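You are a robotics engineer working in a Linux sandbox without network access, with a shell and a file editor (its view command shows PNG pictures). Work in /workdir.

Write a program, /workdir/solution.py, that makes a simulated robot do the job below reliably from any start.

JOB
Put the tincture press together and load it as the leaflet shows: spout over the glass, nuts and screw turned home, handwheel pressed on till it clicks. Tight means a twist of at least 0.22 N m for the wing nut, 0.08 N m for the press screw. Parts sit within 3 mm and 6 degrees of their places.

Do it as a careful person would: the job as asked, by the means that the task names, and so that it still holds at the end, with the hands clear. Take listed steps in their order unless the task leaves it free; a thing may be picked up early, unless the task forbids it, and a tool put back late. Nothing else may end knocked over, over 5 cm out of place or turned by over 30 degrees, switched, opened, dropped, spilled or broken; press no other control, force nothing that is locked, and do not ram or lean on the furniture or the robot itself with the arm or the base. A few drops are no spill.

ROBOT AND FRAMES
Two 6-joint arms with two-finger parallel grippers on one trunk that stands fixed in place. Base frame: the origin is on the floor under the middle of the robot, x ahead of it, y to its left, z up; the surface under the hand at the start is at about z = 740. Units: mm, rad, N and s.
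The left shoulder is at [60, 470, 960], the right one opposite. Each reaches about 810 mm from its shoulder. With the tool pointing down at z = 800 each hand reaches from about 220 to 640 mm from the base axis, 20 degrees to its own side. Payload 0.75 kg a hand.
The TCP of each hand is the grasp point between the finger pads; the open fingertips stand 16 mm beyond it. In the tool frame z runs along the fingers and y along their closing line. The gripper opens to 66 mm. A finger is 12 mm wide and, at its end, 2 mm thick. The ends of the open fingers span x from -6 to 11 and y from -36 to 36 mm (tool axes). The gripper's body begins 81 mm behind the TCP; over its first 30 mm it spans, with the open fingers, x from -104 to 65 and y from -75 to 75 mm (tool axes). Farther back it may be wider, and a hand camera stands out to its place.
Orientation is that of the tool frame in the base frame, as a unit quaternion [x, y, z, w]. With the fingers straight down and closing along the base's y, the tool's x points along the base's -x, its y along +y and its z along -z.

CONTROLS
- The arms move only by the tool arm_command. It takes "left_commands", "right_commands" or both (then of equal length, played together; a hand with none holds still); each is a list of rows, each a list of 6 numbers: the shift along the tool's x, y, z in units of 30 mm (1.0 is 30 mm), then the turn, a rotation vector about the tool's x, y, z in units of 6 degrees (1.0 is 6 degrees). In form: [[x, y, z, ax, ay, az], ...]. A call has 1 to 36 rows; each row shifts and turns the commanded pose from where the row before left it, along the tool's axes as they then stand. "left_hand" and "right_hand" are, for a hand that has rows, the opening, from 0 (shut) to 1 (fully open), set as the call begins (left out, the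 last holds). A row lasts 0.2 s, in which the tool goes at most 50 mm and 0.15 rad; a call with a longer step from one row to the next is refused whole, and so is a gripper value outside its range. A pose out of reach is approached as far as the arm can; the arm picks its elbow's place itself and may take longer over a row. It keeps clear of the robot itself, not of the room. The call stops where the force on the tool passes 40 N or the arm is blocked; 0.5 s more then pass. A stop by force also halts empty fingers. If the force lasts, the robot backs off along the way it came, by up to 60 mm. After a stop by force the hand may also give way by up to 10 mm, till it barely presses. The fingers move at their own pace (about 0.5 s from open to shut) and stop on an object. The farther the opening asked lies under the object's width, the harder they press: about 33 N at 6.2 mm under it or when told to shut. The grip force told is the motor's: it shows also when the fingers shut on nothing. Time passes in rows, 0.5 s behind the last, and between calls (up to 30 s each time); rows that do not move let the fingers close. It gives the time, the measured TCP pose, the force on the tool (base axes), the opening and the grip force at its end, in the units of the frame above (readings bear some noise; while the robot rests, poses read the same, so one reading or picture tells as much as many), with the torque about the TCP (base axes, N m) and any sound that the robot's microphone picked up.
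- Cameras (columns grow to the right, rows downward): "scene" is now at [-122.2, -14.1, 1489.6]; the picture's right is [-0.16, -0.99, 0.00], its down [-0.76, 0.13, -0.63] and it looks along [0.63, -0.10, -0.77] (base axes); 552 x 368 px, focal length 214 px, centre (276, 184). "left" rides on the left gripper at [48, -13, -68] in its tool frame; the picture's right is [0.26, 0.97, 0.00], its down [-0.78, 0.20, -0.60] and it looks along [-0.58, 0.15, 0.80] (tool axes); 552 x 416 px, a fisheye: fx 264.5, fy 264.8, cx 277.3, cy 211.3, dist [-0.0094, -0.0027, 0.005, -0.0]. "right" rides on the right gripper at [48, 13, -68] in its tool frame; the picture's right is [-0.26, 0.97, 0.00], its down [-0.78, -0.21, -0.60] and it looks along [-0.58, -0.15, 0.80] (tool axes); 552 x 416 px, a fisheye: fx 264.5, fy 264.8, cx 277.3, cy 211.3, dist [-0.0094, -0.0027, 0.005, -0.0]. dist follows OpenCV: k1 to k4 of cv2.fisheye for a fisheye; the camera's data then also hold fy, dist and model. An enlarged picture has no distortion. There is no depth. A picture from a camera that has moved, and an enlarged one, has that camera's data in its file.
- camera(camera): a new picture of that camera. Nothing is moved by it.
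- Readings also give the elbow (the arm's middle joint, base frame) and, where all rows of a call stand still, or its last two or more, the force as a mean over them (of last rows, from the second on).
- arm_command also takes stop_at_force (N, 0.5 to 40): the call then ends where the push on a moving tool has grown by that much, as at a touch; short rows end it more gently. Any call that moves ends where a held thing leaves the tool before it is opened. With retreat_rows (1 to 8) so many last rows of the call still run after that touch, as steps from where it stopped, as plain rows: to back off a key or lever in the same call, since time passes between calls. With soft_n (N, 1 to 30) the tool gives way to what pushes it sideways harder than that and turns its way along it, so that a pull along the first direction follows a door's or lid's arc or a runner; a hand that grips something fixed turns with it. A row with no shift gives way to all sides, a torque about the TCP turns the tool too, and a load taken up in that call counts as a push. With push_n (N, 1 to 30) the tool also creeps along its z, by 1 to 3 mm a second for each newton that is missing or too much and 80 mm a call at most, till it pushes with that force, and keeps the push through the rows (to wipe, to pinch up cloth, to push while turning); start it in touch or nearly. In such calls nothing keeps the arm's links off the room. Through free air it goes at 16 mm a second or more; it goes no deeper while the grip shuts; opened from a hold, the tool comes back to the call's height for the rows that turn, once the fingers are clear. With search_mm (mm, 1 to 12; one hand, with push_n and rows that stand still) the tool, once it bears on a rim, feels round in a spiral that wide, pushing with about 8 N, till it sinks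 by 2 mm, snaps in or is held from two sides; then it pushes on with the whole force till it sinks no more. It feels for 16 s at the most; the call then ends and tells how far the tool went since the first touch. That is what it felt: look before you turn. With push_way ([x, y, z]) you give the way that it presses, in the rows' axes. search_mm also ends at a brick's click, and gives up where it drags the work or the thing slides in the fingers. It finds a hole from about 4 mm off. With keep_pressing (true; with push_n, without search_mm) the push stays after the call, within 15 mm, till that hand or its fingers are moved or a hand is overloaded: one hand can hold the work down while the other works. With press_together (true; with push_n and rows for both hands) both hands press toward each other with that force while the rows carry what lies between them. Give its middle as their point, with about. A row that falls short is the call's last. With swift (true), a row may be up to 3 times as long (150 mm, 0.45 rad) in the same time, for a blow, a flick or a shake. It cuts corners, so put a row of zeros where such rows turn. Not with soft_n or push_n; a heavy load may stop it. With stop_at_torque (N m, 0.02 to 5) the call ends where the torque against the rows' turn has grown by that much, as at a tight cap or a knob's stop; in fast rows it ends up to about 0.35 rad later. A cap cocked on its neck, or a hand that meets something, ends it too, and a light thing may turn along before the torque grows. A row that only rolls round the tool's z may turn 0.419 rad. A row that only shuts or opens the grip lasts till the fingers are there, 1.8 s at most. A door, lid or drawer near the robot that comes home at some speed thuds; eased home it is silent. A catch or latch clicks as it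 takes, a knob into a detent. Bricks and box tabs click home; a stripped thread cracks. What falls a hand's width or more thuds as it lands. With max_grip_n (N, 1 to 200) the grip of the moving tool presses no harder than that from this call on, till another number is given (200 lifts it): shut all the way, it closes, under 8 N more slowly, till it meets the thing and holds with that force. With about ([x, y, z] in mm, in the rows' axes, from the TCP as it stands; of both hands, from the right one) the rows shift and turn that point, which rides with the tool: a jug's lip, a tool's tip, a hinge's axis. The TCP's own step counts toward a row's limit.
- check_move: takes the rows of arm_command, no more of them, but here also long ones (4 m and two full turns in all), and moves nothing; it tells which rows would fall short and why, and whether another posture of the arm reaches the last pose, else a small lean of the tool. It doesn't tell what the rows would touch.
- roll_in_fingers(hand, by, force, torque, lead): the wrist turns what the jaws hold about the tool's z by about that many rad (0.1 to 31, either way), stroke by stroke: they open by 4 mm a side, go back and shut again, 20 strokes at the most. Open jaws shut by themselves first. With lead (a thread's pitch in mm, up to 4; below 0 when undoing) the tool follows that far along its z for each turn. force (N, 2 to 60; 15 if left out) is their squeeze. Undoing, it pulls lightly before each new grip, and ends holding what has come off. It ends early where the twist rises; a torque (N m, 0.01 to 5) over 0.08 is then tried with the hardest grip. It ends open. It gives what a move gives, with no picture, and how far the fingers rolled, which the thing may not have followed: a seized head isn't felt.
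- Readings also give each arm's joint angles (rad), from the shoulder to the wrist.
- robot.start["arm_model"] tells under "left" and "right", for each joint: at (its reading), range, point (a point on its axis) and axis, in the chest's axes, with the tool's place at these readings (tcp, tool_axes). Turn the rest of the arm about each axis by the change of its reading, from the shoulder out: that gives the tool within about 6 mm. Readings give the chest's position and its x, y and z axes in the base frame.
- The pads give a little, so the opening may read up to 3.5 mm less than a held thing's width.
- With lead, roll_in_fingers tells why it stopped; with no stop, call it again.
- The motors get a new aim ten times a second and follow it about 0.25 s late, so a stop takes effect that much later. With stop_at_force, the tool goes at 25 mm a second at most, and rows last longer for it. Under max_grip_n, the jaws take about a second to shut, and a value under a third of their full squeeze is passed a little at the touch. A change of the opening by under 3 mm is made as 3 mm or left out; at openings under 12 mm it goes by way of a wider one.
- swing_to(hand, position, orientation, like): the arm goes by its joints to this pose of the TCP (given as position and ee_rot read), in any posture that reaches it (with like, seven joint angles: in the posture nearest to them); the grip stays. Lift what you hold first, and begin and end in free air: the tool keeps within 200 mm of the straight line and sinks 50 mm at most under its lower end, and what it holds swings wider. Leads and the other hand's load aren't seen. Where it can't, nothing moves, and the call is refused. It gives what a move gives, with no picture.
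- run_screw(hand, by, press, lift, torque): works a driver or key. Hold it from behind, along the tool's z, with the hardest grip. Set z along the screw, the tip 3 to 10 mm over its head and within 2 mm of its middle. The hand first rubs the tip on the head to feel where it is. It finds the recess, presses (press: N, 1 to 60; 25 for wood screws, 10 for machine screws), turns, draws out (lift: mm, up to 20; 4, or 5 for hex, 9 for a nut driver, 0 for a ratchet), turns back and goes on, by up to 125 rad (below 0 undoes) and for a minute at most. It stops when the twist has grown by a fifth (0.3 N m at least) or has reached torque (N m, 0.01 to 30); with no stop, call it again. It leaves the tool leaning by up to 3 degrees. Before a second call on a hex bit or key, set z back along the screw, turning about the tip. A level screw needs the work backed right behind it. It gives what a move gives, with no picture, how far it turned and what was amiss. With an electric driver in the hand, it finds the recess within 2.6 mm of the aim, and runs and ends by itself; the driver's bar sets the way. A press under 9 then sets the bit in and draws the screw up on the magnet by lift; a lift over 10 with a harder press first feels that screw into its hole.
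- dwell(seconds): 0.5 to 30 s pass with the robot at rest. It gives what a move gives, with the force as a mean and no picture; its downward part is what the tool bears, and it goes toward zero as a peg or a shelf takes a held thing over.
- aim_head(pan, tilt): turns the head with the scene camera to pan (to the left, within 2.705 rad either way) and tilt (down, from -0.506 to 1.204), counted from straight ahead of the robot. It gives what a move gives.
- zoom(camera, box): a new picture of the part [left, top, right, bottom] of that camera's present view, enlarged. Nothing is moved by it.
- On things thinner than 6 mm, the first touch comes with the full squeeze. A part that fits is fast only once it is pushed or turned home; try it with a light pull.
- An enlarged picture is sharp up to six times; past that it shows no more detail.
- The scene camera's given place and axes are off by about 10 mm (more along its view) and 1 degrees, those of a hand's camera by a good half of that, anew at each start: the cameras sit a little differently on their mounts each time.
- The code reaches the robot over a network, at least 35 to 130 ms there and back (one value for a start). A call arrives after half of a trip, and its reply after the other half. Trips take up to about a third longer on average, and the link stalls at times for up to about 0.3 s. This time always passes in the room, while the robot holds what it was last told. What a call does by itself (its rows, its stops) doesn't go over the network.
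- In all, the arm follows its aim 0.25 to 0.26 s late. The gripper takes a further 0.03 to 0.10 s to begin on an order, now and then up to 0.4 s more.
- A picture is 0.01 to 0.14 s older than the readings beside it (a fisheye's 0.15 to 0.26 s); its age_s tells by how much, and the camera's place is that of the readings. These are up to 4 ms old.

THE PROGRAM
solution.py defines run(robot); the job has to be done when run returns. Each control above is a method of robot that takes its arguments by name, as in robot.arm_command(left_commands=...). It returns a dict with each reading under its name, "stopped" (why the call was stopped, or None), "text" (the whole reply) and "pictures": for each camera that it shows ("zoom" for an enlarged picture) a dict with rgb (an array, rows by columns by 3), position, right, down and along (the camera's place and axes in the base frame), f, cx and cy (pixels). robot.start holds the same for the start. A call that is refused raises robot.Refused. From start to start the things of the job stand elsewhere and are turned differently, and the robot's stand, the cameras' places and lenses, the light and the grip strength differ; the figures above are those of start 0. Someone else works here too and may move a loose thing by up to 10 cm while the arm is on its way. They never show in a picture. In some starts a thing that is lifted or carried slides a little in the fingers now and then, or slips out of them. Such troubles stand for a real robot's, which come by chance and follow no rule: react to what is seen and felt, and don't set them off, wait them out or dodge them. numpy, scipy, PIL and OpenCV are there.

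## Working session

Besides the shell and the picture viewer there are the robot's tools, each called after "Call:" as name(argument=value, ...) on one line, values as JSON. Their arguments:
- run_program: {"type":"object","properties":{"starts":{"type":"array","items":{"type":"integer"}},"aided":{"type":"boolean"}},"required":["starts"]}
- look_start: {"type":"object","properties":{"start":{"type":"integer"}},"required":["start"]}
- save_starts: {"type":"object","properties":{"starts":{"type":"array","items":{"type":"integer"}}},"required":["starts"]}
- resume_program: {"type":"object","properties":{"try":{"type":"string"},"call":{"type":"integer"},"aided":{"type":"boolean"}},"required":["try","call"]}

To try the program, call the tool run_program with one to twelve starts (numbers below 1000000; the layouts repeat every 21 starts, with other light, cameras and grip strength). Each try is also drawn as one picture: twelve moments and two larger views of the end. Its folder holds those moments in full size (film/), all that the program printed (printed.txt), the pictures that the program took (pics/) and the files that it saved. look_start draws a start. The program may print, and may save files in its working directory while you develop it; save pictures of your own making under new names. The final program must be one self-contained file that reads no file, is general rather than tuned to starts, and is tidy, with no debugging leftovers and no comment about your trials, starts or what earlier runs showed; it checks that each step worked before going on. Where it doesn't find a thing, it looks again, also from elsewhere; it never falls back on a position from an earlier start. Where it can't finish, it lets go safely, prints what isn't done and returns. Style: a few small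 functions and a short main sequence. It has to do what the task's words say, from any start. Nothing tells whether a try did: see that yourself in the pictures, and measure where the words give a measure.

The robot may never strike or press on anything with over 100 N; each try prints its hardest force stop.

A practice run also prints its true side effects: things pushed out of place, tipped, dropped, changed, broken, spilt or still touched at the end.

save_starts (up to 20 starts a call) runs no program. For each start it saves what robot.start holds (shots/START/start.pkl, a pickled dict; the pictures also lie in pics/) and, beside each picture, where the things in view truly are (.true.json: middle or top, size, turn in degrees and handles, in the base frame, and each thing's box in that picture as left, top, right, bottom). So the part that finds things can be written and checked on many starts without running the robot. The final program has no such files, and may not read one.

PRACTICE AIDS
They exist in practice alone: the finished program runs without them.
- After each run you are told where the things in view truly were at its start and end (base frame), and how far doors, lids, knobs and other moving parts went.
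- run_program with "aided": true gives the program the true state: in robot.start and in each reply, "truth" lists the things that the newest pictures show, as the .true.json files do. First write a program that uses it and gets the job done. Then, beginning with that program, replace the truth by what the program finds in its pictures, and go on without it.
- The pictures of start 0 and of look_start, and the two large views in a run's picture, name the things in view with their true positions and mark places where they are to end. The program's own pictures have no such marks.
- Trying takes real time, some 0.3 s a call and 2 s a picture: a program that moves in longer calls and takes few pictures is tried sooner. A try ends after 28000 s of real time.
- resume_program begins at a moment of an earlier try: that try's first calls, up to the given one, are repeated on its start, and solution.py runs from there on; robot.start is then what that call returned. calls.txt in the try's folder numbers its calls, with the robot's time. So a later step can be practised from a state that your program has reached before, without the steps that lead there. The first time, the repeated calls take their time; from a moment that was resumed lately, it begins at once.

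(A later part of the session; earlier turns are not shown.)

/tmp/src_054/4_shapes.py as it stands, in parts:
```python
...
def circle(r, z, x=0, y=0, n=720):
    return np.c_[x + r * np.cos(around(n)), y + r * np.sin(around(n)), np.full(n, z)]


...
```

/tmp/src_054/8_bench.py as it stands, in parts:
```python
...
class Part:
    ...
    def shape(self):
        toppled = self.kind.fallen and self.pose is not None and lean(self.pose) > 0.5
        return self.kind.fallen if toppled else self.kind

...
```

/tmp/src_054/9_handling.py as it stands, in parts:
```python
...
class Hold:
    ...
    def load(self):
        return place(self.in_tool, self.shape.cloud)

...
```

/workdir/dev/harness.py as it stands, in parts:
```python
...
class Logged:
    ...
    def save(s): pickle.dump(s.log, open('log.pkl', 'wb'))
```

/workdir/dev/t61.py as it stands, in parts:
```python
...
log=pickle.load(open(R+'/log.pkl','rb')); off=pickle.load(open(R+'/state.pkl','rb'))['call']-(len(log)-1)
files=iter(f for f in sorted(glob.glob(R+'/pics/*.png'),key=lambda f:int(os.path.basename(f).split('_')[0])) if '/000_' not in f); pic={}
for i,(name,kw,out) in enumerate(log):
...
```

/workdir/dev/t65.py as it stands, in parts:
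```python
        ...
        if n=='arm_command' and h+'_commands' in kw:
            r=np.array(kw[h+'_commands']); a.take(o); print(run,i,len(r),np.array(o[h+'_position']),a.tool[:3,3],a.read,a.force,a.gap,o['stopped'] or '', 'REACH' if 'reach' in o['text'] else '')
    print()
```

Call:
run_program(starts=[291,292,293,294,298,299,301,303,307,310])

```text
start 291: the program ran to its end; ended at 2434 s after 1002 calls; force stops 0; side effects: none; picture: runs/054_start291/film.png
truly, at the start (base frame, mm): tincture press base middle [487.0, 47.0, 844.0], turned 92.0 degrees; dram glass middle [403.0, 426.0, 762.0], turned -176.0 degrees; spouted drip pan middle [480.0, 264.0, 749.0], turned -20.0 degrees; grooved drain disc middle [315.0, 274.0, 745.0], turned 12.0 degrees; perforated sleeve middle [307.0, 161.0, 772.0], turned -162.0 degrees; muslin herb bundle middle [253.0, 383.0, 760.0], turned -13.0 degrees; black press plate middle [273.0, -138.0, 757.0], turned -50.0 degrees; green crossbar middle [439.0, -107.0, 751.0], turned 6.0 degrees; wing nut middle [294.0, 39.0, 748.0], turned -136.0 degrees; wing nut middle [434.0, -411.0, 748.0], turned 42.0 degrees; press screw middle [519.0, -239.0, 803.0], turned -87.0 degrees; red handwheel middle [322.0, -255.0, 750.0], turned -4.0 degrees; press screw holder middle [519.0, -239.0, 760.0], turned -87.0 degrees
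truly, at the end (base frame, mm): tincture press base middle [325.0, -38.0, 844.0], turned 93.0 degrees; dram glass middle [383.0, -35.0, 770.0], turned 58.0 degrees; spouted drip pan middle [316.0, -38.0, 805.0], turned 94.0 degrees; perforated sleeve middle [299.0, -39.0, 832.0], turned -158.0 degrees; black press plate middle [299.0, -38.0, 867.0], turned -32.0 degrees; green crossbar middle [299.0, -39.0, 926.0], turned 93.0 degrees; wing nut middle [294.0, 36.0, 942.0], turned -56.0 degrees; wing nut middle [303.0, -114.0, 942.0], turned -9.0 degrees; press screw middle [299.0, -39.0, 934.0], turned -116.0 degrees; red handwheel middle [299.0, -39.0, 990.0], turned 154.0 degrees

start 292: the program ran to its end; ended at 1958 s after 685 calls; force stops 0; side effects: none; picture: runs/054_start292/film.png
truly, at the start (base frame, mm): tincture press base middle [512.0, 3.0, 844.0], turned 105.0 degrees; dram glass middle [395.0, -157.0, 762.0], turned -101.0 degrees; spouted drip pan middle [576.0, 232.0, 749.0], turned -98.0 degrees; grooved drain disc middle [326.0, -64.0, 745.0], turned 109.0 degrees; perforated sleeve middle [402.0, 402.0, 772.0], turned 156.0 degrees; muslin herb bundle middle [584.0, 440.0, 760.0], turned 60.0 degrees; black press plate middle [318.0, -251.0, 757.0], turned 125.0 degrees; green crossbar middle [598.0, -156.0, 751.0], turned 4.0 degrees; wing nut middle [534.0, -233.0, 748.0], turned -34.0 degrees; wing nut middle [381.0, -334.0, 748.0], turned -53.0 degrees; press screw middle [421.0, -258.0, 803.0], turned -88.0 degrees; red handwheel middle [399.0, -413.0, 750.0], turned -9.0 degrees; press screw holder middle [421.0, -258.0, 760.0], turned -88.0 degrees
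truly, at the end (base frame, mm): tincture press base middle [371.0, 44.0, 844.0], turned 88.0 degrees; dram glass middle [434.0, -157.0, 761.0], turned -86.0 degrees; spouted drip pan middle [576.0, 232.0, 749.0], turned -98.0 degrees; grooved drain disc middle [314.0, -145.0, 745.0], turned 114.0 degrees; perforated sleeve middle [402.0, 402.0, 772.0], turned 156.0 degrees; muslin herb bundle middle [584.0, 440.0, 760.0], turned 60.0 degrees; black press plate middle [318.0, -251.0, 757.0], turned 125.0 degrees; green crossbar middle [598.0, -156.0, 751.0], turned 4.0 degrees; wing nut middle [395.0, 291.0, 751.0], turned -35.0 degrees; wing nut middle [525.0, -257.0, 751.0], turned -77.0 degrees; press screw middle [421.0, -258.0, 803.0], turned -88.0 degrees; red handwheel middle [399.0, -413.0, 750.0], turned -9.0 degrees; press screw holder middle [421.0, -258.0, 760.0], turned -88.0 degrees
Stopped: the glass cannot be found. Not mounted: glass, pan, disc, sleeve, bundle, plate, crossbar, wing nut, wing nut, press screw, handwheel

start 293: the program ran to its end; ended at 2481 s after 1003 calls; force stops 0; side effects: none; picture: runs/054_start293/film.png
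truly, at the start (base frame, mm): tincture press base middle [473.0, -5.0, 844.0], turned -98.0 degrees; dram glass middle [255.0, 137.0, 762.0], turned -172.0 degrees; spouted drip pan middle [502.0, 213.0, 749.0], turned -62.0 degrees; grooved drain disc middle [294.0, -2.0, 745.0], turned -179.0 degrees; perforated sleeve middle [512.0, 401.0, 772.0], turned -33.0 degrees; muslin herb bundle middle [345.0, 303.0, 760.0], turned 146.0 degrees; black press plate middle [284.0, -114.0, 757.0], turned 104.0 degrees; green crossbar middle [669.0, -152.0, 751.0], turned 72.0 degrees; wing nut middle [418.0, -231.0, 748.0], turned 90.0 degrees; wing nut middle [305.0, -308.0, 748.0], turned -59.0 degrees; press screw middle [484.0, -228.0, 803.0], turned -100.0 degrees; red handwheel middle [385.0, -416.0, 750.0], turned -92.0 degrees; press screw holder middle [484.0, -228.0, 760.0], turned -100.0 degrees
truly, at the end (base frame, mm): tincture press base middle [301.0, -35.0, 844.0], turned -88.0 degrees; dram glass middle [242.0, -37.0, 770.0], turned 160.0 degrees; spouted drip pan middle [310.0, -34.0, 805.0], turned -88.0 degrees; perforated sleeve middle [327.0, -33.0, 832.0], turned -148.0 degrees; black press plate middle [328.0, -32.0, 867.0], turned -153.0 degrees; green crossbar middle [326.0, -34.0, 926.0], turned 92.0 degrees; wing nut middle [324.0, 41.0, 942.0], turned -162.0 degrees; wing nut middle [329.0, -109.0, 942.0], turned -134.0 degrees; press screw middle [326.0, -34.0, 934.0], turned -178.0 degrees; red handwheel middle [326.0, -34.0, 990.0], turned -177.0 degrees; press screw holder middle [482.0, -229.0, 760.0], turned -100.0 degrees

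start 294: the program ran to its end; ended at 2263 s after 937 calls; force stops 0; side effects: none; picture: runs/054_start294/film.png
truly, at the start (base frame, mm): tincture press base middle [608.0, -79.0, 844.0], turned 93.0 degrees; dram glass middle [322.0, 360.0, 762.0], turned 3.0 degrees; spouted drip pan middle [405.0, 95.0, 749.0], turned 114.0 degrees; grooved drain disc middle [266.0, 125.0, 745.0], turned -76.0 degrees; perforated sleeve middle [325.0, 261.0, 772.0], turned -2.0 degrees; muslin herb bundle middle [412.0, 358.0, 760.0], turned -26.0 degrees; black press plate middle [373.0, -337.0, 757.0], turned -75.0 degrees; green crossbar middle [332.0, -155.0, 751.0], turned 94.0 degrees; wing nut middle [377.0, -9.0, 748.0], turned -178.0 degrees; wing nut middle [438.0, -98.0, 748.0], turned -107.0 degrees; press screw middle [468.0, -268.0, 803.0], turned -73.0 degrees; red handwheel middle [234.0, -338.0, 750.0], turned -23.0 degrees; press screw holder middle [468.0, -268.0, 760.0], turned -73.0 degrees
truly, at the end (base frame, mm): tincture press base middle [356.0, -45.0, 844.0], turned 83.0 degrees; dram glass middle [413.0, -53.0, 770.0], turned 162.0 degrees; spouted drip pan middle [348.0, -43.0, 805.0], turned 83.0 degrees; grooved drain disc middle [330.0, -40.0, 805.0], turned -70.0 degrees; perforated sleeve middle [329.0, -41.0, 832.0], turned 131.0 degrees; muslin herb bundle middle [331.0, -39.0, 830.0], turned 176.0 degrees; black press plate middle [329.0, -40.0, 867.0], turned 7.0 degrees; green crossbar middle [329.0, -42.0, 926.0], turned 83.0 degrees; wing nut middle [338.0, 32.0, 942.0], turned 23.0 degrees; wing nut middle [321.0, -117.0, 942.0], turned 77.0 degrees; press screw middle [329.0, -42.0, 934.0],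 turned -80.0 degrees; red handwheel middle [329.0, -42.0, 990.0], turned -172.0 degrees; press screw holder middle [467.0, -268.0, 760.0], turned -73.0 degrees

start 298: the program ran to its end; ended at 2273 s after 940 calls; force stops 0; side effects: none; picture: runs/054_start298/film.png
truly, at the start (base frame, mm): tincture press base middle [501.0, 42.0, 844.0], turned -81.0 degrees; dram glass middle [277.0, 266.0, 762.0], turned -155.0 degrees; spouted drip pan middle [492.0, 327.0, 749.0], turned -69.0 degrees; grooved drain disc middle [246.0, 131.0, 745.0], turned -15.0 degrees; perforated sleeve middle [262.0, 450.0, 772.0], turned 111.0 degrees; muslin herb bundle middle [457.0, 522.0, 760.0], turned 6.0 degrees; black press plate middle [333.0, -250.0, 757.0], turned -150.0 degrees; green crossbar middle [328.0, 85.0, 751.0], turned -97.0 degrees; wing nut middle [230.0, 16.0, 748.0], turned -93.0 degrees; wing nut middle [582.0, -121.0, 748.0], turned 70.0 degrees; press screw middle [481.0, -136.0, 803.0], turned -89.0 degrees; red handwheel middle [315.0, -153.0, 750.0], turned 15.0 degrees; press screw holder middle [481.0, -136.0, 760.0], turned -89.0 degrees
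truly, at the end (base frame, mm): tincture press base middle [335.0, 115.0, 844.0], turned -168.0 degrees; dram glass middle [322.0, 171.0, 770.0], turned 173.0 degrees; spouted drip pan middle [336.0, 106.0, 805.0], turned -170.0 degrees; grooved drain disc middle [339.0, 89.0, 805.0], turned 162.0 degrees; perforated sleeve middle [338.0, 89.0, 832.0], turned -161.0 degrees; black press plate middle [337.0, 89.0, 867.0], turned 132.0 degrees; green crossbar middle [340.0, 89.0, 926.0], turned -169.0 degrees; wing nut middle [413.0, 104.0, 942.0], turned -110.0 degrees; wing nut middle [266.0, 74.0, 942.0], turned -5.0 degrees; press screw middle [340.0, 89.0, 934.0], turned -168.0 degrees; red handwheel middle [340.0, 89.0, 990.0], turned -168.0 degrees

start 299: the program ran to its end; ended at 2244 s after 952 calls; force stops 0; side effects: none; picture: runs/054_start299/film.png
truly, at the start (base frame, mm): tincture press base middle [492.0, -82.0, 844.0], turned -77.0 degrees; dram glass middle [316.0, 395.0, 762.0], turned 29.0 degrees; spouted drip pan middle [337.0, 113.0, 749.0], turned -80.0 degrees; grooved drain disc middle [275.0, 274.0, 745.0], turned 174.0 degrees; perforated sleeve middle [480.0, 206.0, 772.0], turned -7.0 degrees; muslin herb bundle middle [364.0, 242.0, 760.0], turned 175.0 degrees; black press plate middle [286.0, -30.0, 757.0], turned 11.0 degrees; green crossbar middle [323.0, -304.0, 751.0], turned 84.0 degrees; wing nut middle [310.0, -128.0, 748.0], turned 33.0 degrees; wing nut middle [297.0, -501.0, 748.0], turned 45.0 degrees; press screw middle [595.0, -303.0, 803.0], turned -126.0 degrees; red handwheel middle [250.0, -351.0, 750.0], turned -93.0 degrees; press screw holder middle [595.0, -303.0, 760.0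], turned -126.0 degrees
truly, at the end (base frame, mm): tincture press base middle [338.0, -130.0, 844.0], turned -4.0 degrees; dram glass middle [334.0, -187.0, 770.0], turned -64.0 degrees; spouted drip pan middle [340.0, -123.0, 805.0], turned -4.0 degrees; grooved drain disc middle [341.0, -105.0, 805.0], turned 143.0 degrees; perforated sleeve middle [341.0, -104.0, 832.0], turned -172.0 degrees; muslin herb bundle middle [341.0, -106.0, 830.0], turned 38.0 degrees; black press plate middle [340.0, -103.0, 867.0], turned 53.0 degrees; green crossbar middle [339.0, -104.0, 926.0], turned 176.0 degrees; wing nut middle [265.0, -98.0, 942.0], turned -168.0 degrees; wing nut middle [415.0, -109.0, 942.0], turned 113.0 degrees; press screw middle [339.0, -104.0, 934.0], turned -5.0 degrees; red handwheel middle [339.0, -104.0, 990.0], turned 176.0 degrees

start 301: the program ran to its end; ended at 2513 s after 1027 calls; force stops 0; side effects: none; picture: runs/054_start301/film.png
truly, at the start (base frame, mm): tincture press base middle [535.0, 136.0, 844.0], turned -91.0 degrees; dram glass middle [321.0, 313.0, 762.0], turned -74.0 degrees; spouted drip pan middle [602.0, 427.0, 749.0], turned 101.0 degrees; grooved drain disc middle [314.0, 219.0, 745.0], turned 161.0 degrees; perforated sleeve middle [437.0, 414.0, 772.0], turned 74.0 degrees; muslin herb bundle middle [473.0, 505.0, 760.0], turned 91.0 degrees; black press plate middle [405.0, -101.0, 757.0], turned -179.0 degrees; green crossbar middle [483.0, -35.0, 751.0], turned 1.0 degrees; wing nut middle [331.0, -40.0, 748.0], turned -81.0 degrees; wing nut middle [335.0, 110.0, 748.0], turned 166.0 degrees; press screw middle [627.0, -110.0, 803.0], turned -88.0 degrees; red handwheel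 middle [354.0, -239.0, 750.0], turned -32.0 degrees
truly, at the end (base frame, mm): tincture press base middle [355.0, -32.0, 844.0], turned 91.0 degrees; dram glass middle [413.0, -31.0, 770.0], turned -171.0 degrees; spouted drip pan middle [347.0, -33.0, 805.0], turned 91.0 degrees; grooved drain disc middle [330.0, -34.0, 805.0], turned -40.0 degrees; perforated sleeve middle [330.0, -34.0, 832.0], turned 162.0 degrees; black press plate middle [330.0, -34.0, 867.0], turned -58.0 degrees; green crossbar middle [329.0, -31.0, 926.0], turned 91.0 degrees; wing nut middle [328.0, 43.0, 942.0], turned -178.0 degrees; wing nut middle [330.0, -107.0, 942.0], turned -88.0 degrees; press screw middle [329.0, -31.0, 934.0], turned 1.0 degrees; red handwheel middle [329.0, -31.0, 990.0], turned -88.0 degrees

start 303: the program ran to its end; ended at 2764 s after 997 calls; force stops 0; side effects: none; picture: runs/054_start303/film.png
truly, at the start (base frame, mm): tincture press base middle [499.0, -51.0, 844.0], turned -75.0 degrees; dram glass middle [280.0, 159.0, 762.0], turned -58.0 degrees; spouted drip pan middle [576.0, 169.0, 749.0], turned -120.0 degrees; grooved drain disc middle [442.0, 123.0, 745.0], turned -77.0 degrees; perforated sleeve middle [541.0, 401.0, 772.0], turned -66.0 degrees; muslin herb bundle middle [334.0, 407.0, 760.0], turned 115.0 degrees; black press plate middle [306.0, 42.0, 757.0], turned 62.0 degrees; green crossbar middle [553.0, -329.0, 751.0], turned -170.0 degrees; wing nut middle [315.0, -153.0, 748.0], turned -22.0 degrees; wing nut middle [467.0, -239.0, 748.0], turned 73.0 degrees; press screw middle [554.0, -241.0, 803.0], turned -77.0 degrees; red handwheel middle [409.0, -419.0, 750.0], turned -27.0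 degrees; press screw holder middle [554.0, -241.0, 760.0], turned -77.0 degrees
truly, at the end (base frame, mm): tincture press base middle [380.0, -200.0, 844.0], turned -92.0 degrees; dram glass middle [322.0, -198.0, 770.0], turned -150.0 degrees; spouted drip pan middle [388.0, -199.0, 805.0], turned -91.0 degrees; grooved drain disc middle [406.0, -199.0, 805.0], turned 66.0 degrees; perforated sleeve middle [406.0, -199.0, 832.0], turned 86.0 degrees; black press plate middle [406.0, -199.0, 867.0], turned -91.0 degrees; green crossbar middle [406.0, -200.0, 926.0], turned -92.0 degrees; wing nut middle [181.0, 20.0, 54.0], turned -14.0 degrees; wing nut middle [404.0, -276.0, 942.0], turned 58.0 degrees; press screw middle [573.0, -211.0, 803.0], turned -78.0 degrees; red handwheel middle [409.0, -419.0, 750.0], turned -27.0 degrees
Stopped: no hand can take the wing nut there. Not mounted: wing nut, press screw, handwheel

start 307: the program ran to its end; ended at 1744 s after 675 calls; force stops 0; side effects: none; picture: runs/054_start307/film.png
truly, at the start (base frame, mm): tincture press base middle [483.0, 137.0, 844.0], turned -100.0 degrees; dram glass middle [469.0, 499.0, 762.0], turned -10.0 degrees; spouted drip pan middle [612.0, 413.0, 749.0], turned -40.0 degrees; grooved drain disc middle [328.0, 273.0, 745.0], turned -14.0 degrees; perforated sleeve middle [401.0, 398.0, 772.0], turned -161.0 degrees; muslin herb bundle middle [445.0, 303.0, 760.0], turned -157.0 degrees; black press plate middle [419.0, -231.0, 757.0], turned -18.0 degrees; green crossbar middle [645.0, 116.0, 751.0], turned -91.0 degrees; wing nut middle [388.0, -33.0, 748.0], turned -151.0 degrees; wing nut middle [529.0, -9.0, 748.0], turned -17.0 degrees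; press screw middle [567.0, -89.0, 803.0], turned -72.0 degrees; red handwheel middle [452.0, -117.0, 750.0], turned -119.0 degrees; press screw holder middle [567.0, -89.0, 760.0], turned -72.0 degrees
truly, at the end (base frame, mm): tincture press base middle [353.0, 109.0, 844.0], turned -174.0 degrees; dram glass middle [346.0, 167.0, 770.0], turned -67.0 degrees; spouted drip pan middle [355.0, 101.0, 805.0], turned -175.0 degrees; grooved drain disc middle [357.0, 83.0, 805.0], turned -51.0 degrees; perforated sleeve middle [357.0, 83.0, 832.0], turned -127.0 degrees; muslin herb bundle middle [436.0, 305.0, 760.0], turned -159.0 degrees; black press plate middle [419.0, -231.0, 757.0], turned -18.0 degrees; green crossbar middle [513.0, 375.0, 751.0], turned -108.0 degrees; wing nut middle [338.0, -160.0, 751.0], turned 14.0 degrees; wing nut middle [570.0, 308.0, 751.0], turned 18.0 degrees; press screw middle [577.0, -212.0, 749.0], turned 169.0 degrees; red handwheel middle [452.0, -117.0, 750.0], turned -119.0 degrees
Stopped: the bundle is not in the hand as it should be. Not mounted: bundle, plate, crossbar, wing nut, wing nut, press screw, handwheel

start 310: the program ran to its end; ended at 2523 s after 1038 calls; force stops 0; side effects: none; picture: runs/054_start310/film.png
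truly, at the start (base frame, mm): tincture press base middle [509.0, -2.0, 844.0], turned -93.0 degrees; dram glass middle [269.0, 5.0, 762.0], turned -133.0 degrees; spouted drip pan middle [520.0, 238.0, 749.0], turned 12.0 degrees; grooved drain disc middle [395.0, 212.0, 745.0], turned 131.0 degrees; perforated sleeve middle [350.0, 316.0, 772.0], turned -91.0 degrees; muslin herb bundle middle [351.0, 415.0, 760.0], turned 125.0 degrees; black press plate middle [361.0, 23.0, 757.0], turned -70.0 degrees; green crossbar middle [681.0, -192.0, 751.0], turned 81.0 degrees; wing nut middle [300.0, -155.0, 748.0], turned 74.0 degrees; wing nut middle [383.0, -56.0, 748.0], turned 62.0 degrees; press screw middle [559.0, -205.0, 803.0], turned -93.0 degrees; red handwheel middle [482.0, -311.0, 750.0], turned 107.0 degrees; press screw holder middle [559.0, -205.0, 760.0], turned -93.0 degrees
truly, at the end (base frame, mm): tincture press base middle [383.0, -118.0, 844.0], turned -174.0 degrees; dram glass middle [377.0, -59.0, 770.0], turned 50.0 degrees; spouted drip pan middle [384.0, -126.0, 805.0], turned -173.0 degrees; grooved drain disc middle [386.0, -144.0, 805.0], turned -161.0 degrees; perforated sleeve middle [386.0, -144.0, 832.0], turned 53.0 degrees; muslin herb bundle middle [385.0, -146.0, 830.0], turned -140.0 degrees; black press plate middle [385.0, -143.0, 867.0], turned -169.0 degrees; green crossbar middle [387.0, -144.0, 926.0], turned -173.0 degrees; wing nut middle [461.0, -135.0, 942.0], turned -50.0 degrees; wing nut middle [312.0, -152.0, 942.0], turned 135.0 degrees; press screw middle [387.0, -144.0, 934.0], turned -68.0 degrees; red handwheel middle [387.0, -144.0, 990.0], turned 21.0 degrees
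```

```bash
cd /workdir/runs; ls 054_start292 054_start292/film; ls 054_start292/pics | wc -l; ls 054_start292/pics | head -8; sed -n '1,3p;100,104p' 054_start292/calls.txt | cut -c1-400; cat ../dev/harness.py; cat ../dev/all.py
```

```text
054_start292:
calls.txt
film
film.png
pics
printed.txt
solution.py

054_start292/film:
00_0s.png
01_58s.png
02_104s.png
03_187s.png
04_309s.png
05_437s.png
06_701s.png
07_981s.png
08_1283s.png
09_1503s.png
10_1757s.png
11_1958s.png
500
000_left.json
000_left.png
000_right.json
000_right.png
000_scene.json
000_scene.png
004_left.json
004_left.png
1 2.6 s arm_command
2 7.2 s arm_command
3 7.3 s camera
100 345.7 s zoom
101 354.0 s arm_command
102 355.2 s arm_command
103 355.4 s zoom
104 358.2 s arm_command


# ================================================================ development harness
import pickle, time, os, sys, resource
from PIL import Image
np.set_printoptions(precision=2, suppress=True, linewidth=220)
class Logged:
    def __init__(s, robot):
        s.r = robot; s.start = robot.start; s.Refused = robot.Refused; s.log = [('start', {}, s.slim(robot.start))]; s.truth = {}; s.note(robot.start)
    def slim(s, out):
        return {k: (v if k != 'pictures' else {c: {a: b for a, b in p.items() if a != 'rgb'} for c, p in v.items()}) for k, v in out.items()}
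    def note(s, out):
        for t in out.get('truth') or []: s.truth[t['name']] = t
    def __getattr__(s, name):
        def call(**kw):
            out = getattr(s.r, name)(**kw); s.log.append((name, kw, s.slim(out))); s.note(out); return out
        return call
    def save(s): pickle.dump(s.log, open('log.pkl', 'wb'))

plain_run, PlainBench = run, Bench
def whole(b):
    global Bench
    Bench = lambda robot: b
    plain_run(None)
def work(bench, first):
    if first < 2: persist(bench, bring_base_near)
    for n, part in list(enumerate(bench.parts))[max(first - 2, 0):]:
        checkpoint(bench, "step%d" % (n + 2)); persist(bench, mount, part)
    for arm in bench.arms: bench.park(arm)
run = wrap(whole)
```

View /workdir/runs/054_start307/film.png

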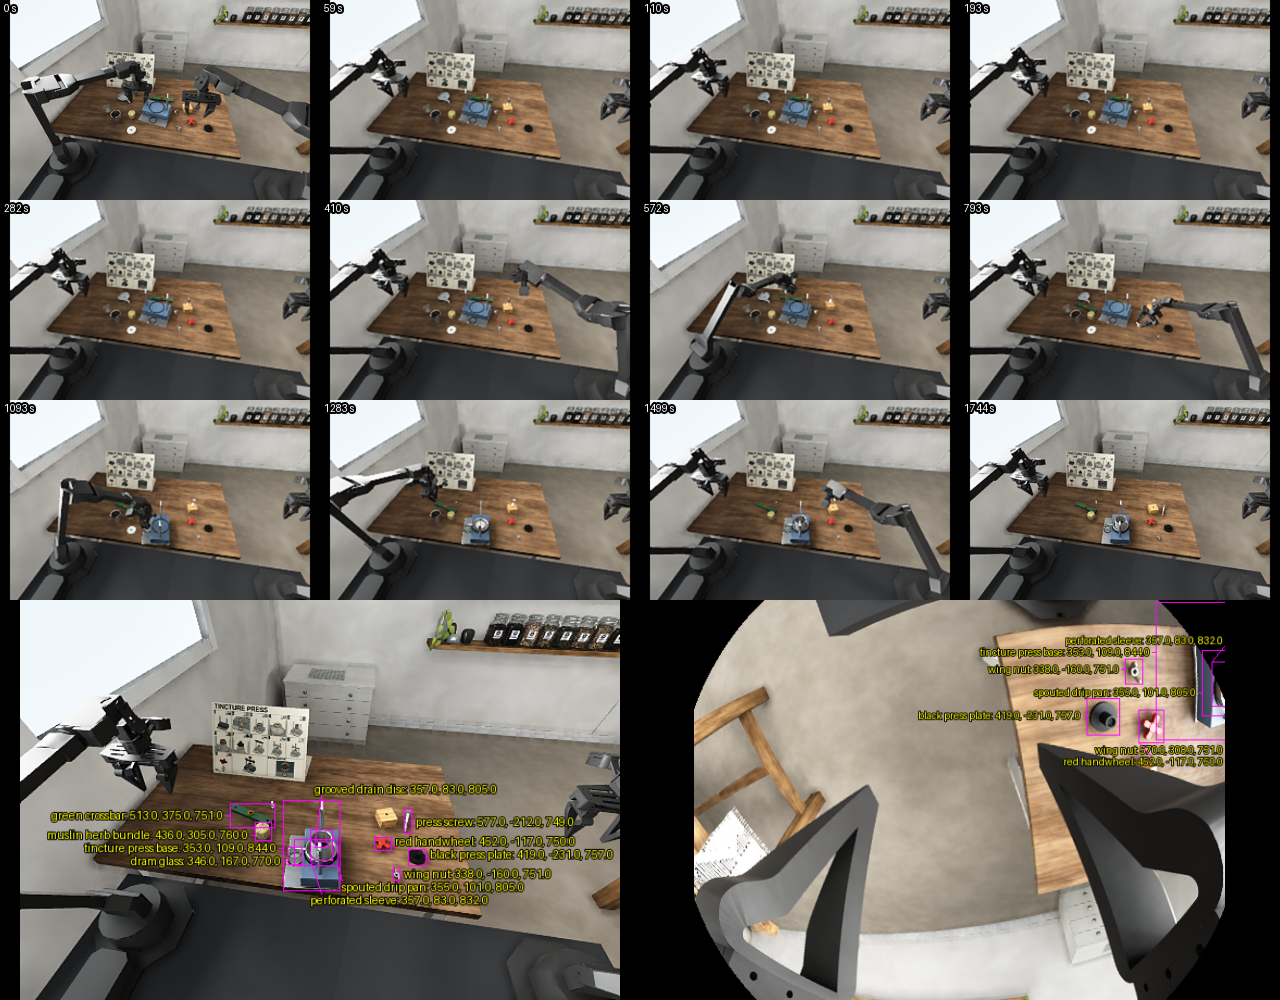

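```bash
cd /workdir/dev; cat > fv.py <<'E'
# fv.py run from to [step] : pictures of a run without logs
import sys,glob,os,json,numpy as np,cv2
from PIL import Image
run,a,b=sys.argv[1],int(sys.argv[2]),int(sys.argv[3]); H=int(os.environ.get('H',230)); C=int(os.environ.get('C',7)); R='/workdir/runs/'+run
times={int(l.split()[0]):l.split()[1] for l in open(R+'/calls.txt')}
fs=sorted(glob.glob(R+'/pics/*.png'),key=lambda f:int(os.path.basename(f).split('_')[0]))[3:]
calls=[int(l.split()[0]) for l in open(R+'/calls.txt') if l.split()[-1] in('zoom','camera')]
ims=[]
for c,f in zip(calls,fs):
    if a<=c<=b:
        im=(255*(np.array(Image.open(f).convert('RGB'))/255)**.8).astype(np.uint8); j=json.load(open(f[:-4]+'.json'))
        im=im[:,(im.shape[1]-im.shape[0])//2:][:,:im.shape[0]]; im=cv2.resize(im,(H,H),interpolation=cv2.INTER_AREA)
        cv2.putText(im,'%d %ss'%(c,times[c]),(3,14),0,.45,(255,255,0),1); cv2.putText(im,'%d %d %d'%tuple(j['position']),(3,H-5),0,.42,(255,255,0),1); ims.append(im)
ims=ims[::int(sys.argv[4]) if len(sys.argv)>4 else 1]; ims+=[ims[0]*0]*(-len(ims)%C)
Image.fromarray(np.vstack([np.hstack(ims[k:k+C]) for k in range(0,len(ims),C)])).save('/workdir/pics/%s.png'%os.environ.get('O','a')); print(len(calls),len(fs),len(ims))
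E
ls ../runs/054_start307/pics | sed -n '7,16p'; awk '$2>250 && $2<600 {printf "%s:%s:%s ", $1,$2,substr($4,1,1)}' ../runs/054_start307/calls.txt; O=a python3 fv.py 054_start307 72 135; O=b python3 fv.py 054_start307 455 560
```

```text
004_left.json
004_left.png
006_left.json
006_left.png
009_left.json
009_left.png
011_left.json
011_left.png
015_right.json
015_right.png
68:256.3:a 69:256.4:z 70:266.5:a 71:266.7:z 72:270.3:a 73:270.4:z 74:273.6:a 75:273.7:z 76:282.5:a 77:286.5:a 78:286.6:z 79:290.9:a 80:291.0:c 81:294.1:a 82:294.2:c 83:298.1:a 84:298.3:z 85:302.9:a 86:308.7:a 87:308.8:z 88:315.1:a 89:318.4:a 90:318.5:c 91:323.0:a 92:323.1:c 93:326.8:a 94:326.9:c 95:330.3:a 96:330.4:c 97:335.4:a 98:338.8:a 99:338.9:c 100:341.9:a 101:342.0:c 102:346.8:a 103:346.9:c 104:351.7:a 105:351.9:c 106:358.6:a 107:358.7:z 108:366.9:a 109:370.1:a 110:370.2:z 111:376.0:a 112:384.0:a 113:384.9:a 114:385.0:z 115:388.6:a 116:388.8:z 117:410.5:a 118:417.8:a 119:417.9:z 120:420.6:a 121:420.7:z 122:422.9:a 123:424.8:a 124:427.1:a 125:428.8:a 126:430.2:a 127:431.6:a 128:433.9:a 129:434.1:z 130:434.4:z 131:441.8:a 132:444.3:a 133:444.4:z 134:447.5:a 135:450.5:a 136:453.6:a 137:456.6:a 138:456.7:z 139:460.1:a 140:463.1:a 141:463.2:z 142:466.6:a 143:466.7:z 144:468.6:a 145:473.9:a 146:476.7:a 147:477.9:a 148:479.3:a 149:480.8:a 150:482.8:a 151:484.6:a 152:489.4:a 153:489.5:z 154:508.1:a 155:512.6:a 156:520.6:a 157:521.6:a 158:521.7:z 159:523.4:a 160:524.6:a 161:527.0:a 162:528.4:a 163:529.7:a 164:532.8:a 165:532.9:z 166:542.1:a 167:544.7:a 168:544.8:c 169:547.5:a 170:547.6:c 171:553.1:a 172:553.2:z 173:567.0:a 174:572.1:a 175:572.3:c 176:575.5:a 177:578.5:a 178:581.5:a 179:581.6:c 180:583.3:a 181:584.7:a 182:588.3:a 183:589.7:a 184:591.1:a 185:593.1:a 186:593.3:c 187:596.1:a 201 201 28
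201 201 35
```

View /workdir/pics/a.png

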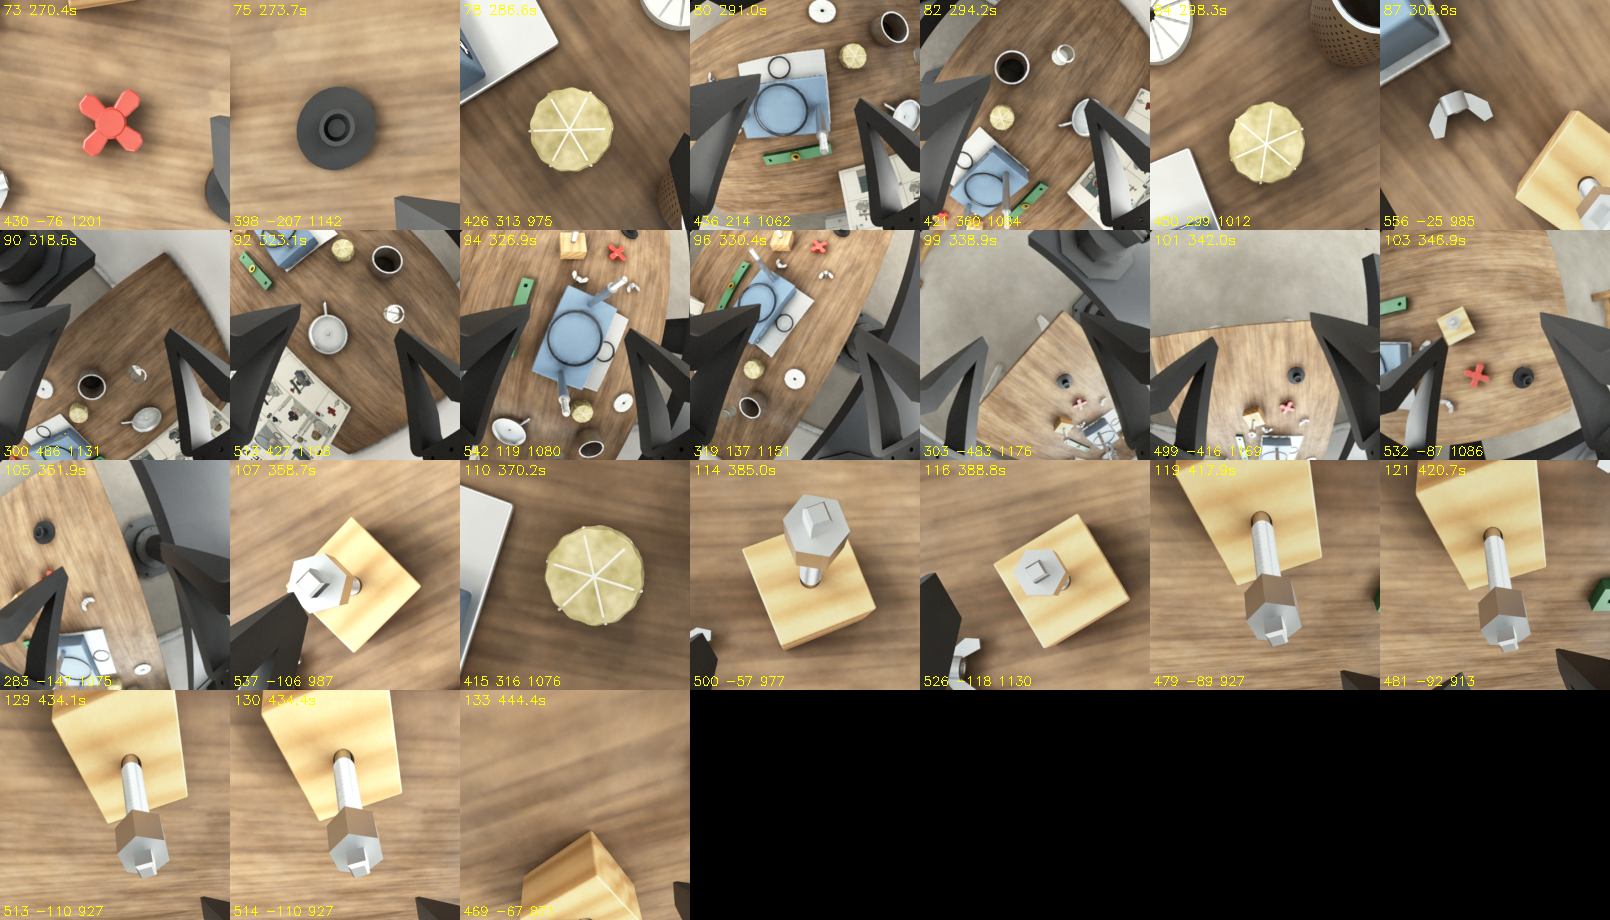

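View /workdir/pics/b.png

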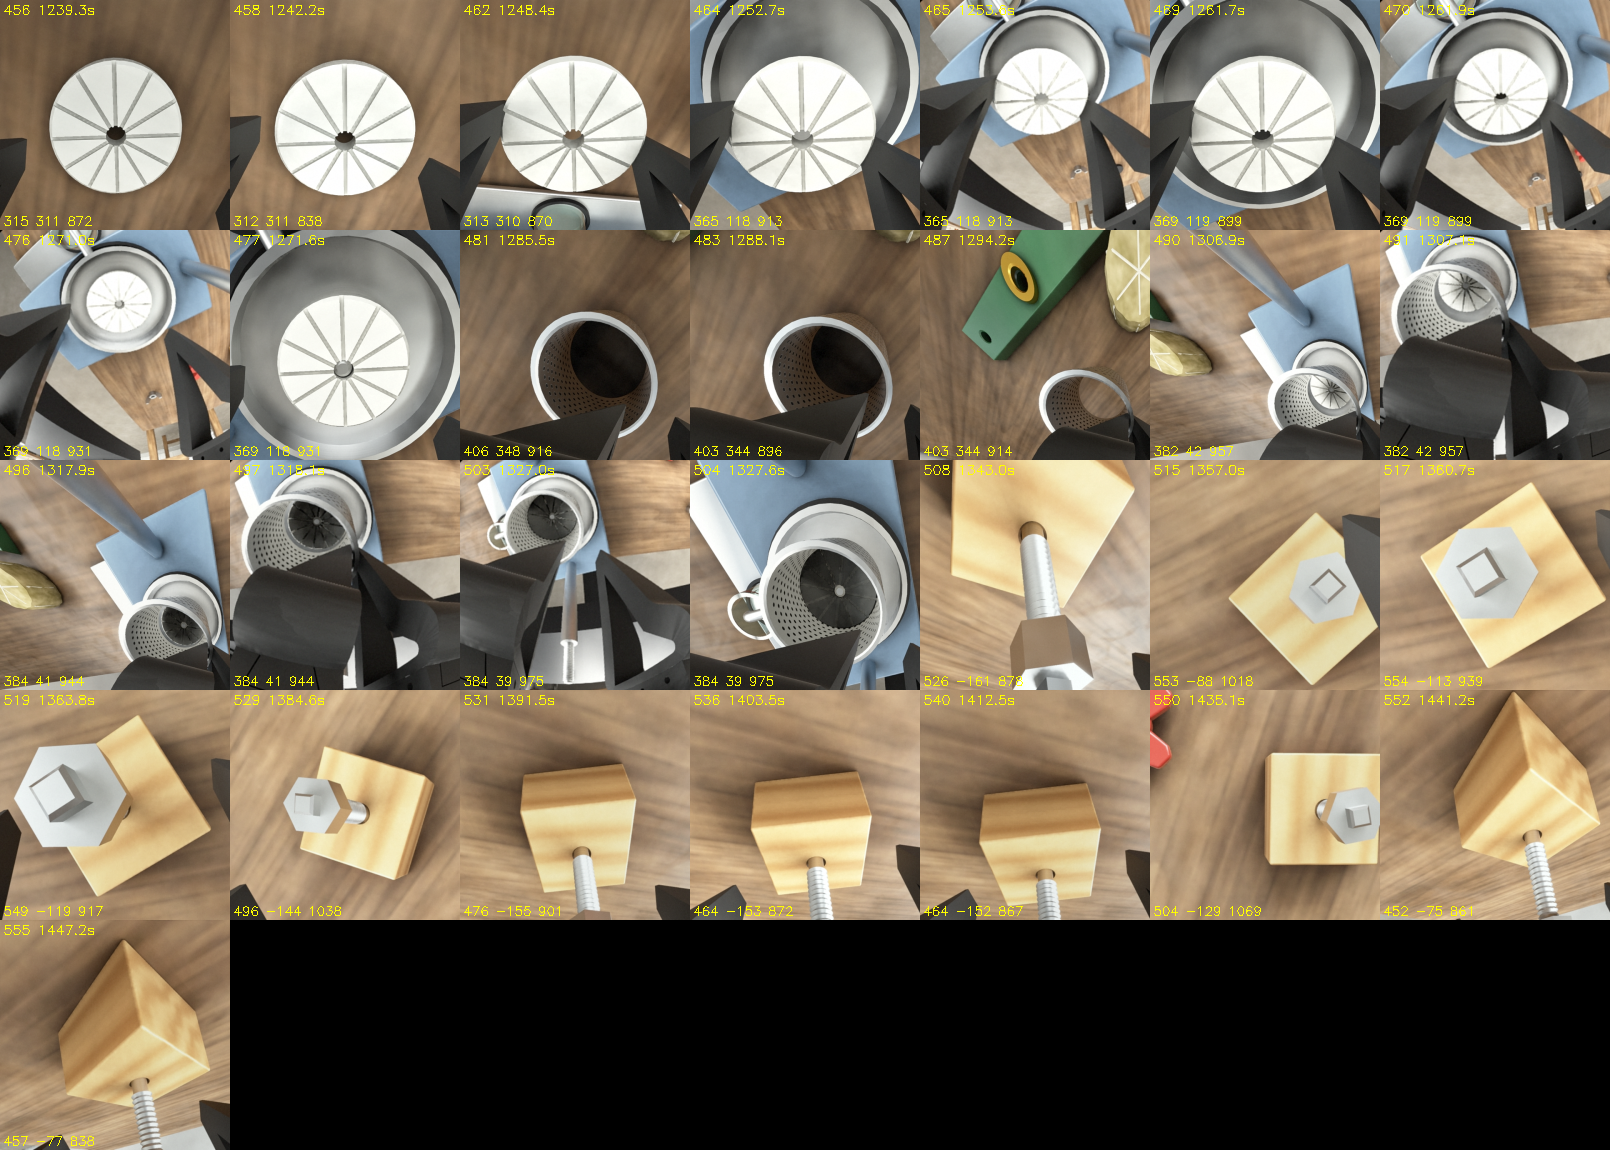

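```bash
cd /workdir/dev; cat > t84.py <<'E'
import glob,os,json,numpy as np,cv2
from PIL import Image
np.set_printoptions(precision=2,suppress=True,linewidth=200)
R='/workdir/runs/054_start307'
fs=sorted(glob.glob(R+'/pics/*.png'),key=lambda f:int(os.path.basename(f).split('_')[0]))[3:]
calls=[int(l.split()[0]) for l in open(R+'/calls.txt') if l.split()[-1] in('zoom','camera')]; F=dict(zip(calls,fs))
print([c for c in calls if 50<c<75])
for c,(x,y,r) in {78:(112,130,30),84:(116,143,26),110:(135,116,35),107:(160,125,25),114:(110,150,15),116:(160,135,22),552:(135,70,25)}.items():
    rgb=np.float32(Image.open(F[c]).convert('RGB'))/255; sm=cv2.GaussianBlur(np.sqrt(rgb+.01),(0,0),1.4); g=np.log(sm)@np.float32([-2,4,-2])
    k=rgb.shape[0]/230; m=cv2.circle(np.zeros(g.shape,np.uint8),(int(x*k),int(y*k)),int(r*k),1,-1)>0
    print(c,'part rgb',np.median(rgb[m],0),'g',np.percentile(g[m],[10,50,90]),'all rgb',np.median(rgb,(0,1)),'g',np.percentile(g,[10,30,50,70]),'share',np.mean(g[m]>np.percentile(g,30)+.14).round(2))
E
python3 t84.py; O=a python3 fv.py 054_start292 60 330 2;  O=b python3 fv.py 054_start303 655 790
```

```text
[51, 53, 55, 57, 59, 61, 64, 66, 69, 71, 73]
78 part rgb [0.84 0.78 0.54] g [0.13 0.29 0.36] all rgb [0.45 0.35 0.25] g [0.03 0.06 0.07 0.08] share 0.84
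84 part rgb [0.88 0.83 0.59] g [0.12 0.27 0.35] all rgb [0.46 0.36 0.25] g [0.03 0.05 0.07 0.08] share 0.81
110 part rgb [0.81 0.76 0.54] g [0.12 0.28 0.35] all rgb [0.42 0.32 0.23] g [0.04 0.07 0.08 0.09] share 0.83
107 part rgb [1.   0.87 0.58] g [0.22 0.26 0.31] all rgb [0.73 0.59 0.44] g [0.03 0.06 0.07 0.09] share 0.95
114 part rgb [0.88 0.77 0.51] g [0.25 0.28 0.29] all rgb [0.62 0.49 0.36] g [0.05 0.07 0.09 0.1 ] share 1.0
116 part rgb [0.85 0.71 0.46] g [0.21 0.25 0.27] all rgb [0.6  0.48 0.35] g [0.04 0.06 0.08 0.09] share 0.93
552 part rgb [0.68 0.48 0.27] g [0.23 0.24 0.28] all rgb [0.65 0.51 0.36] g [0.05 0.07 0.09 0.15] share 0.99
247 247 49
274 274 49
```

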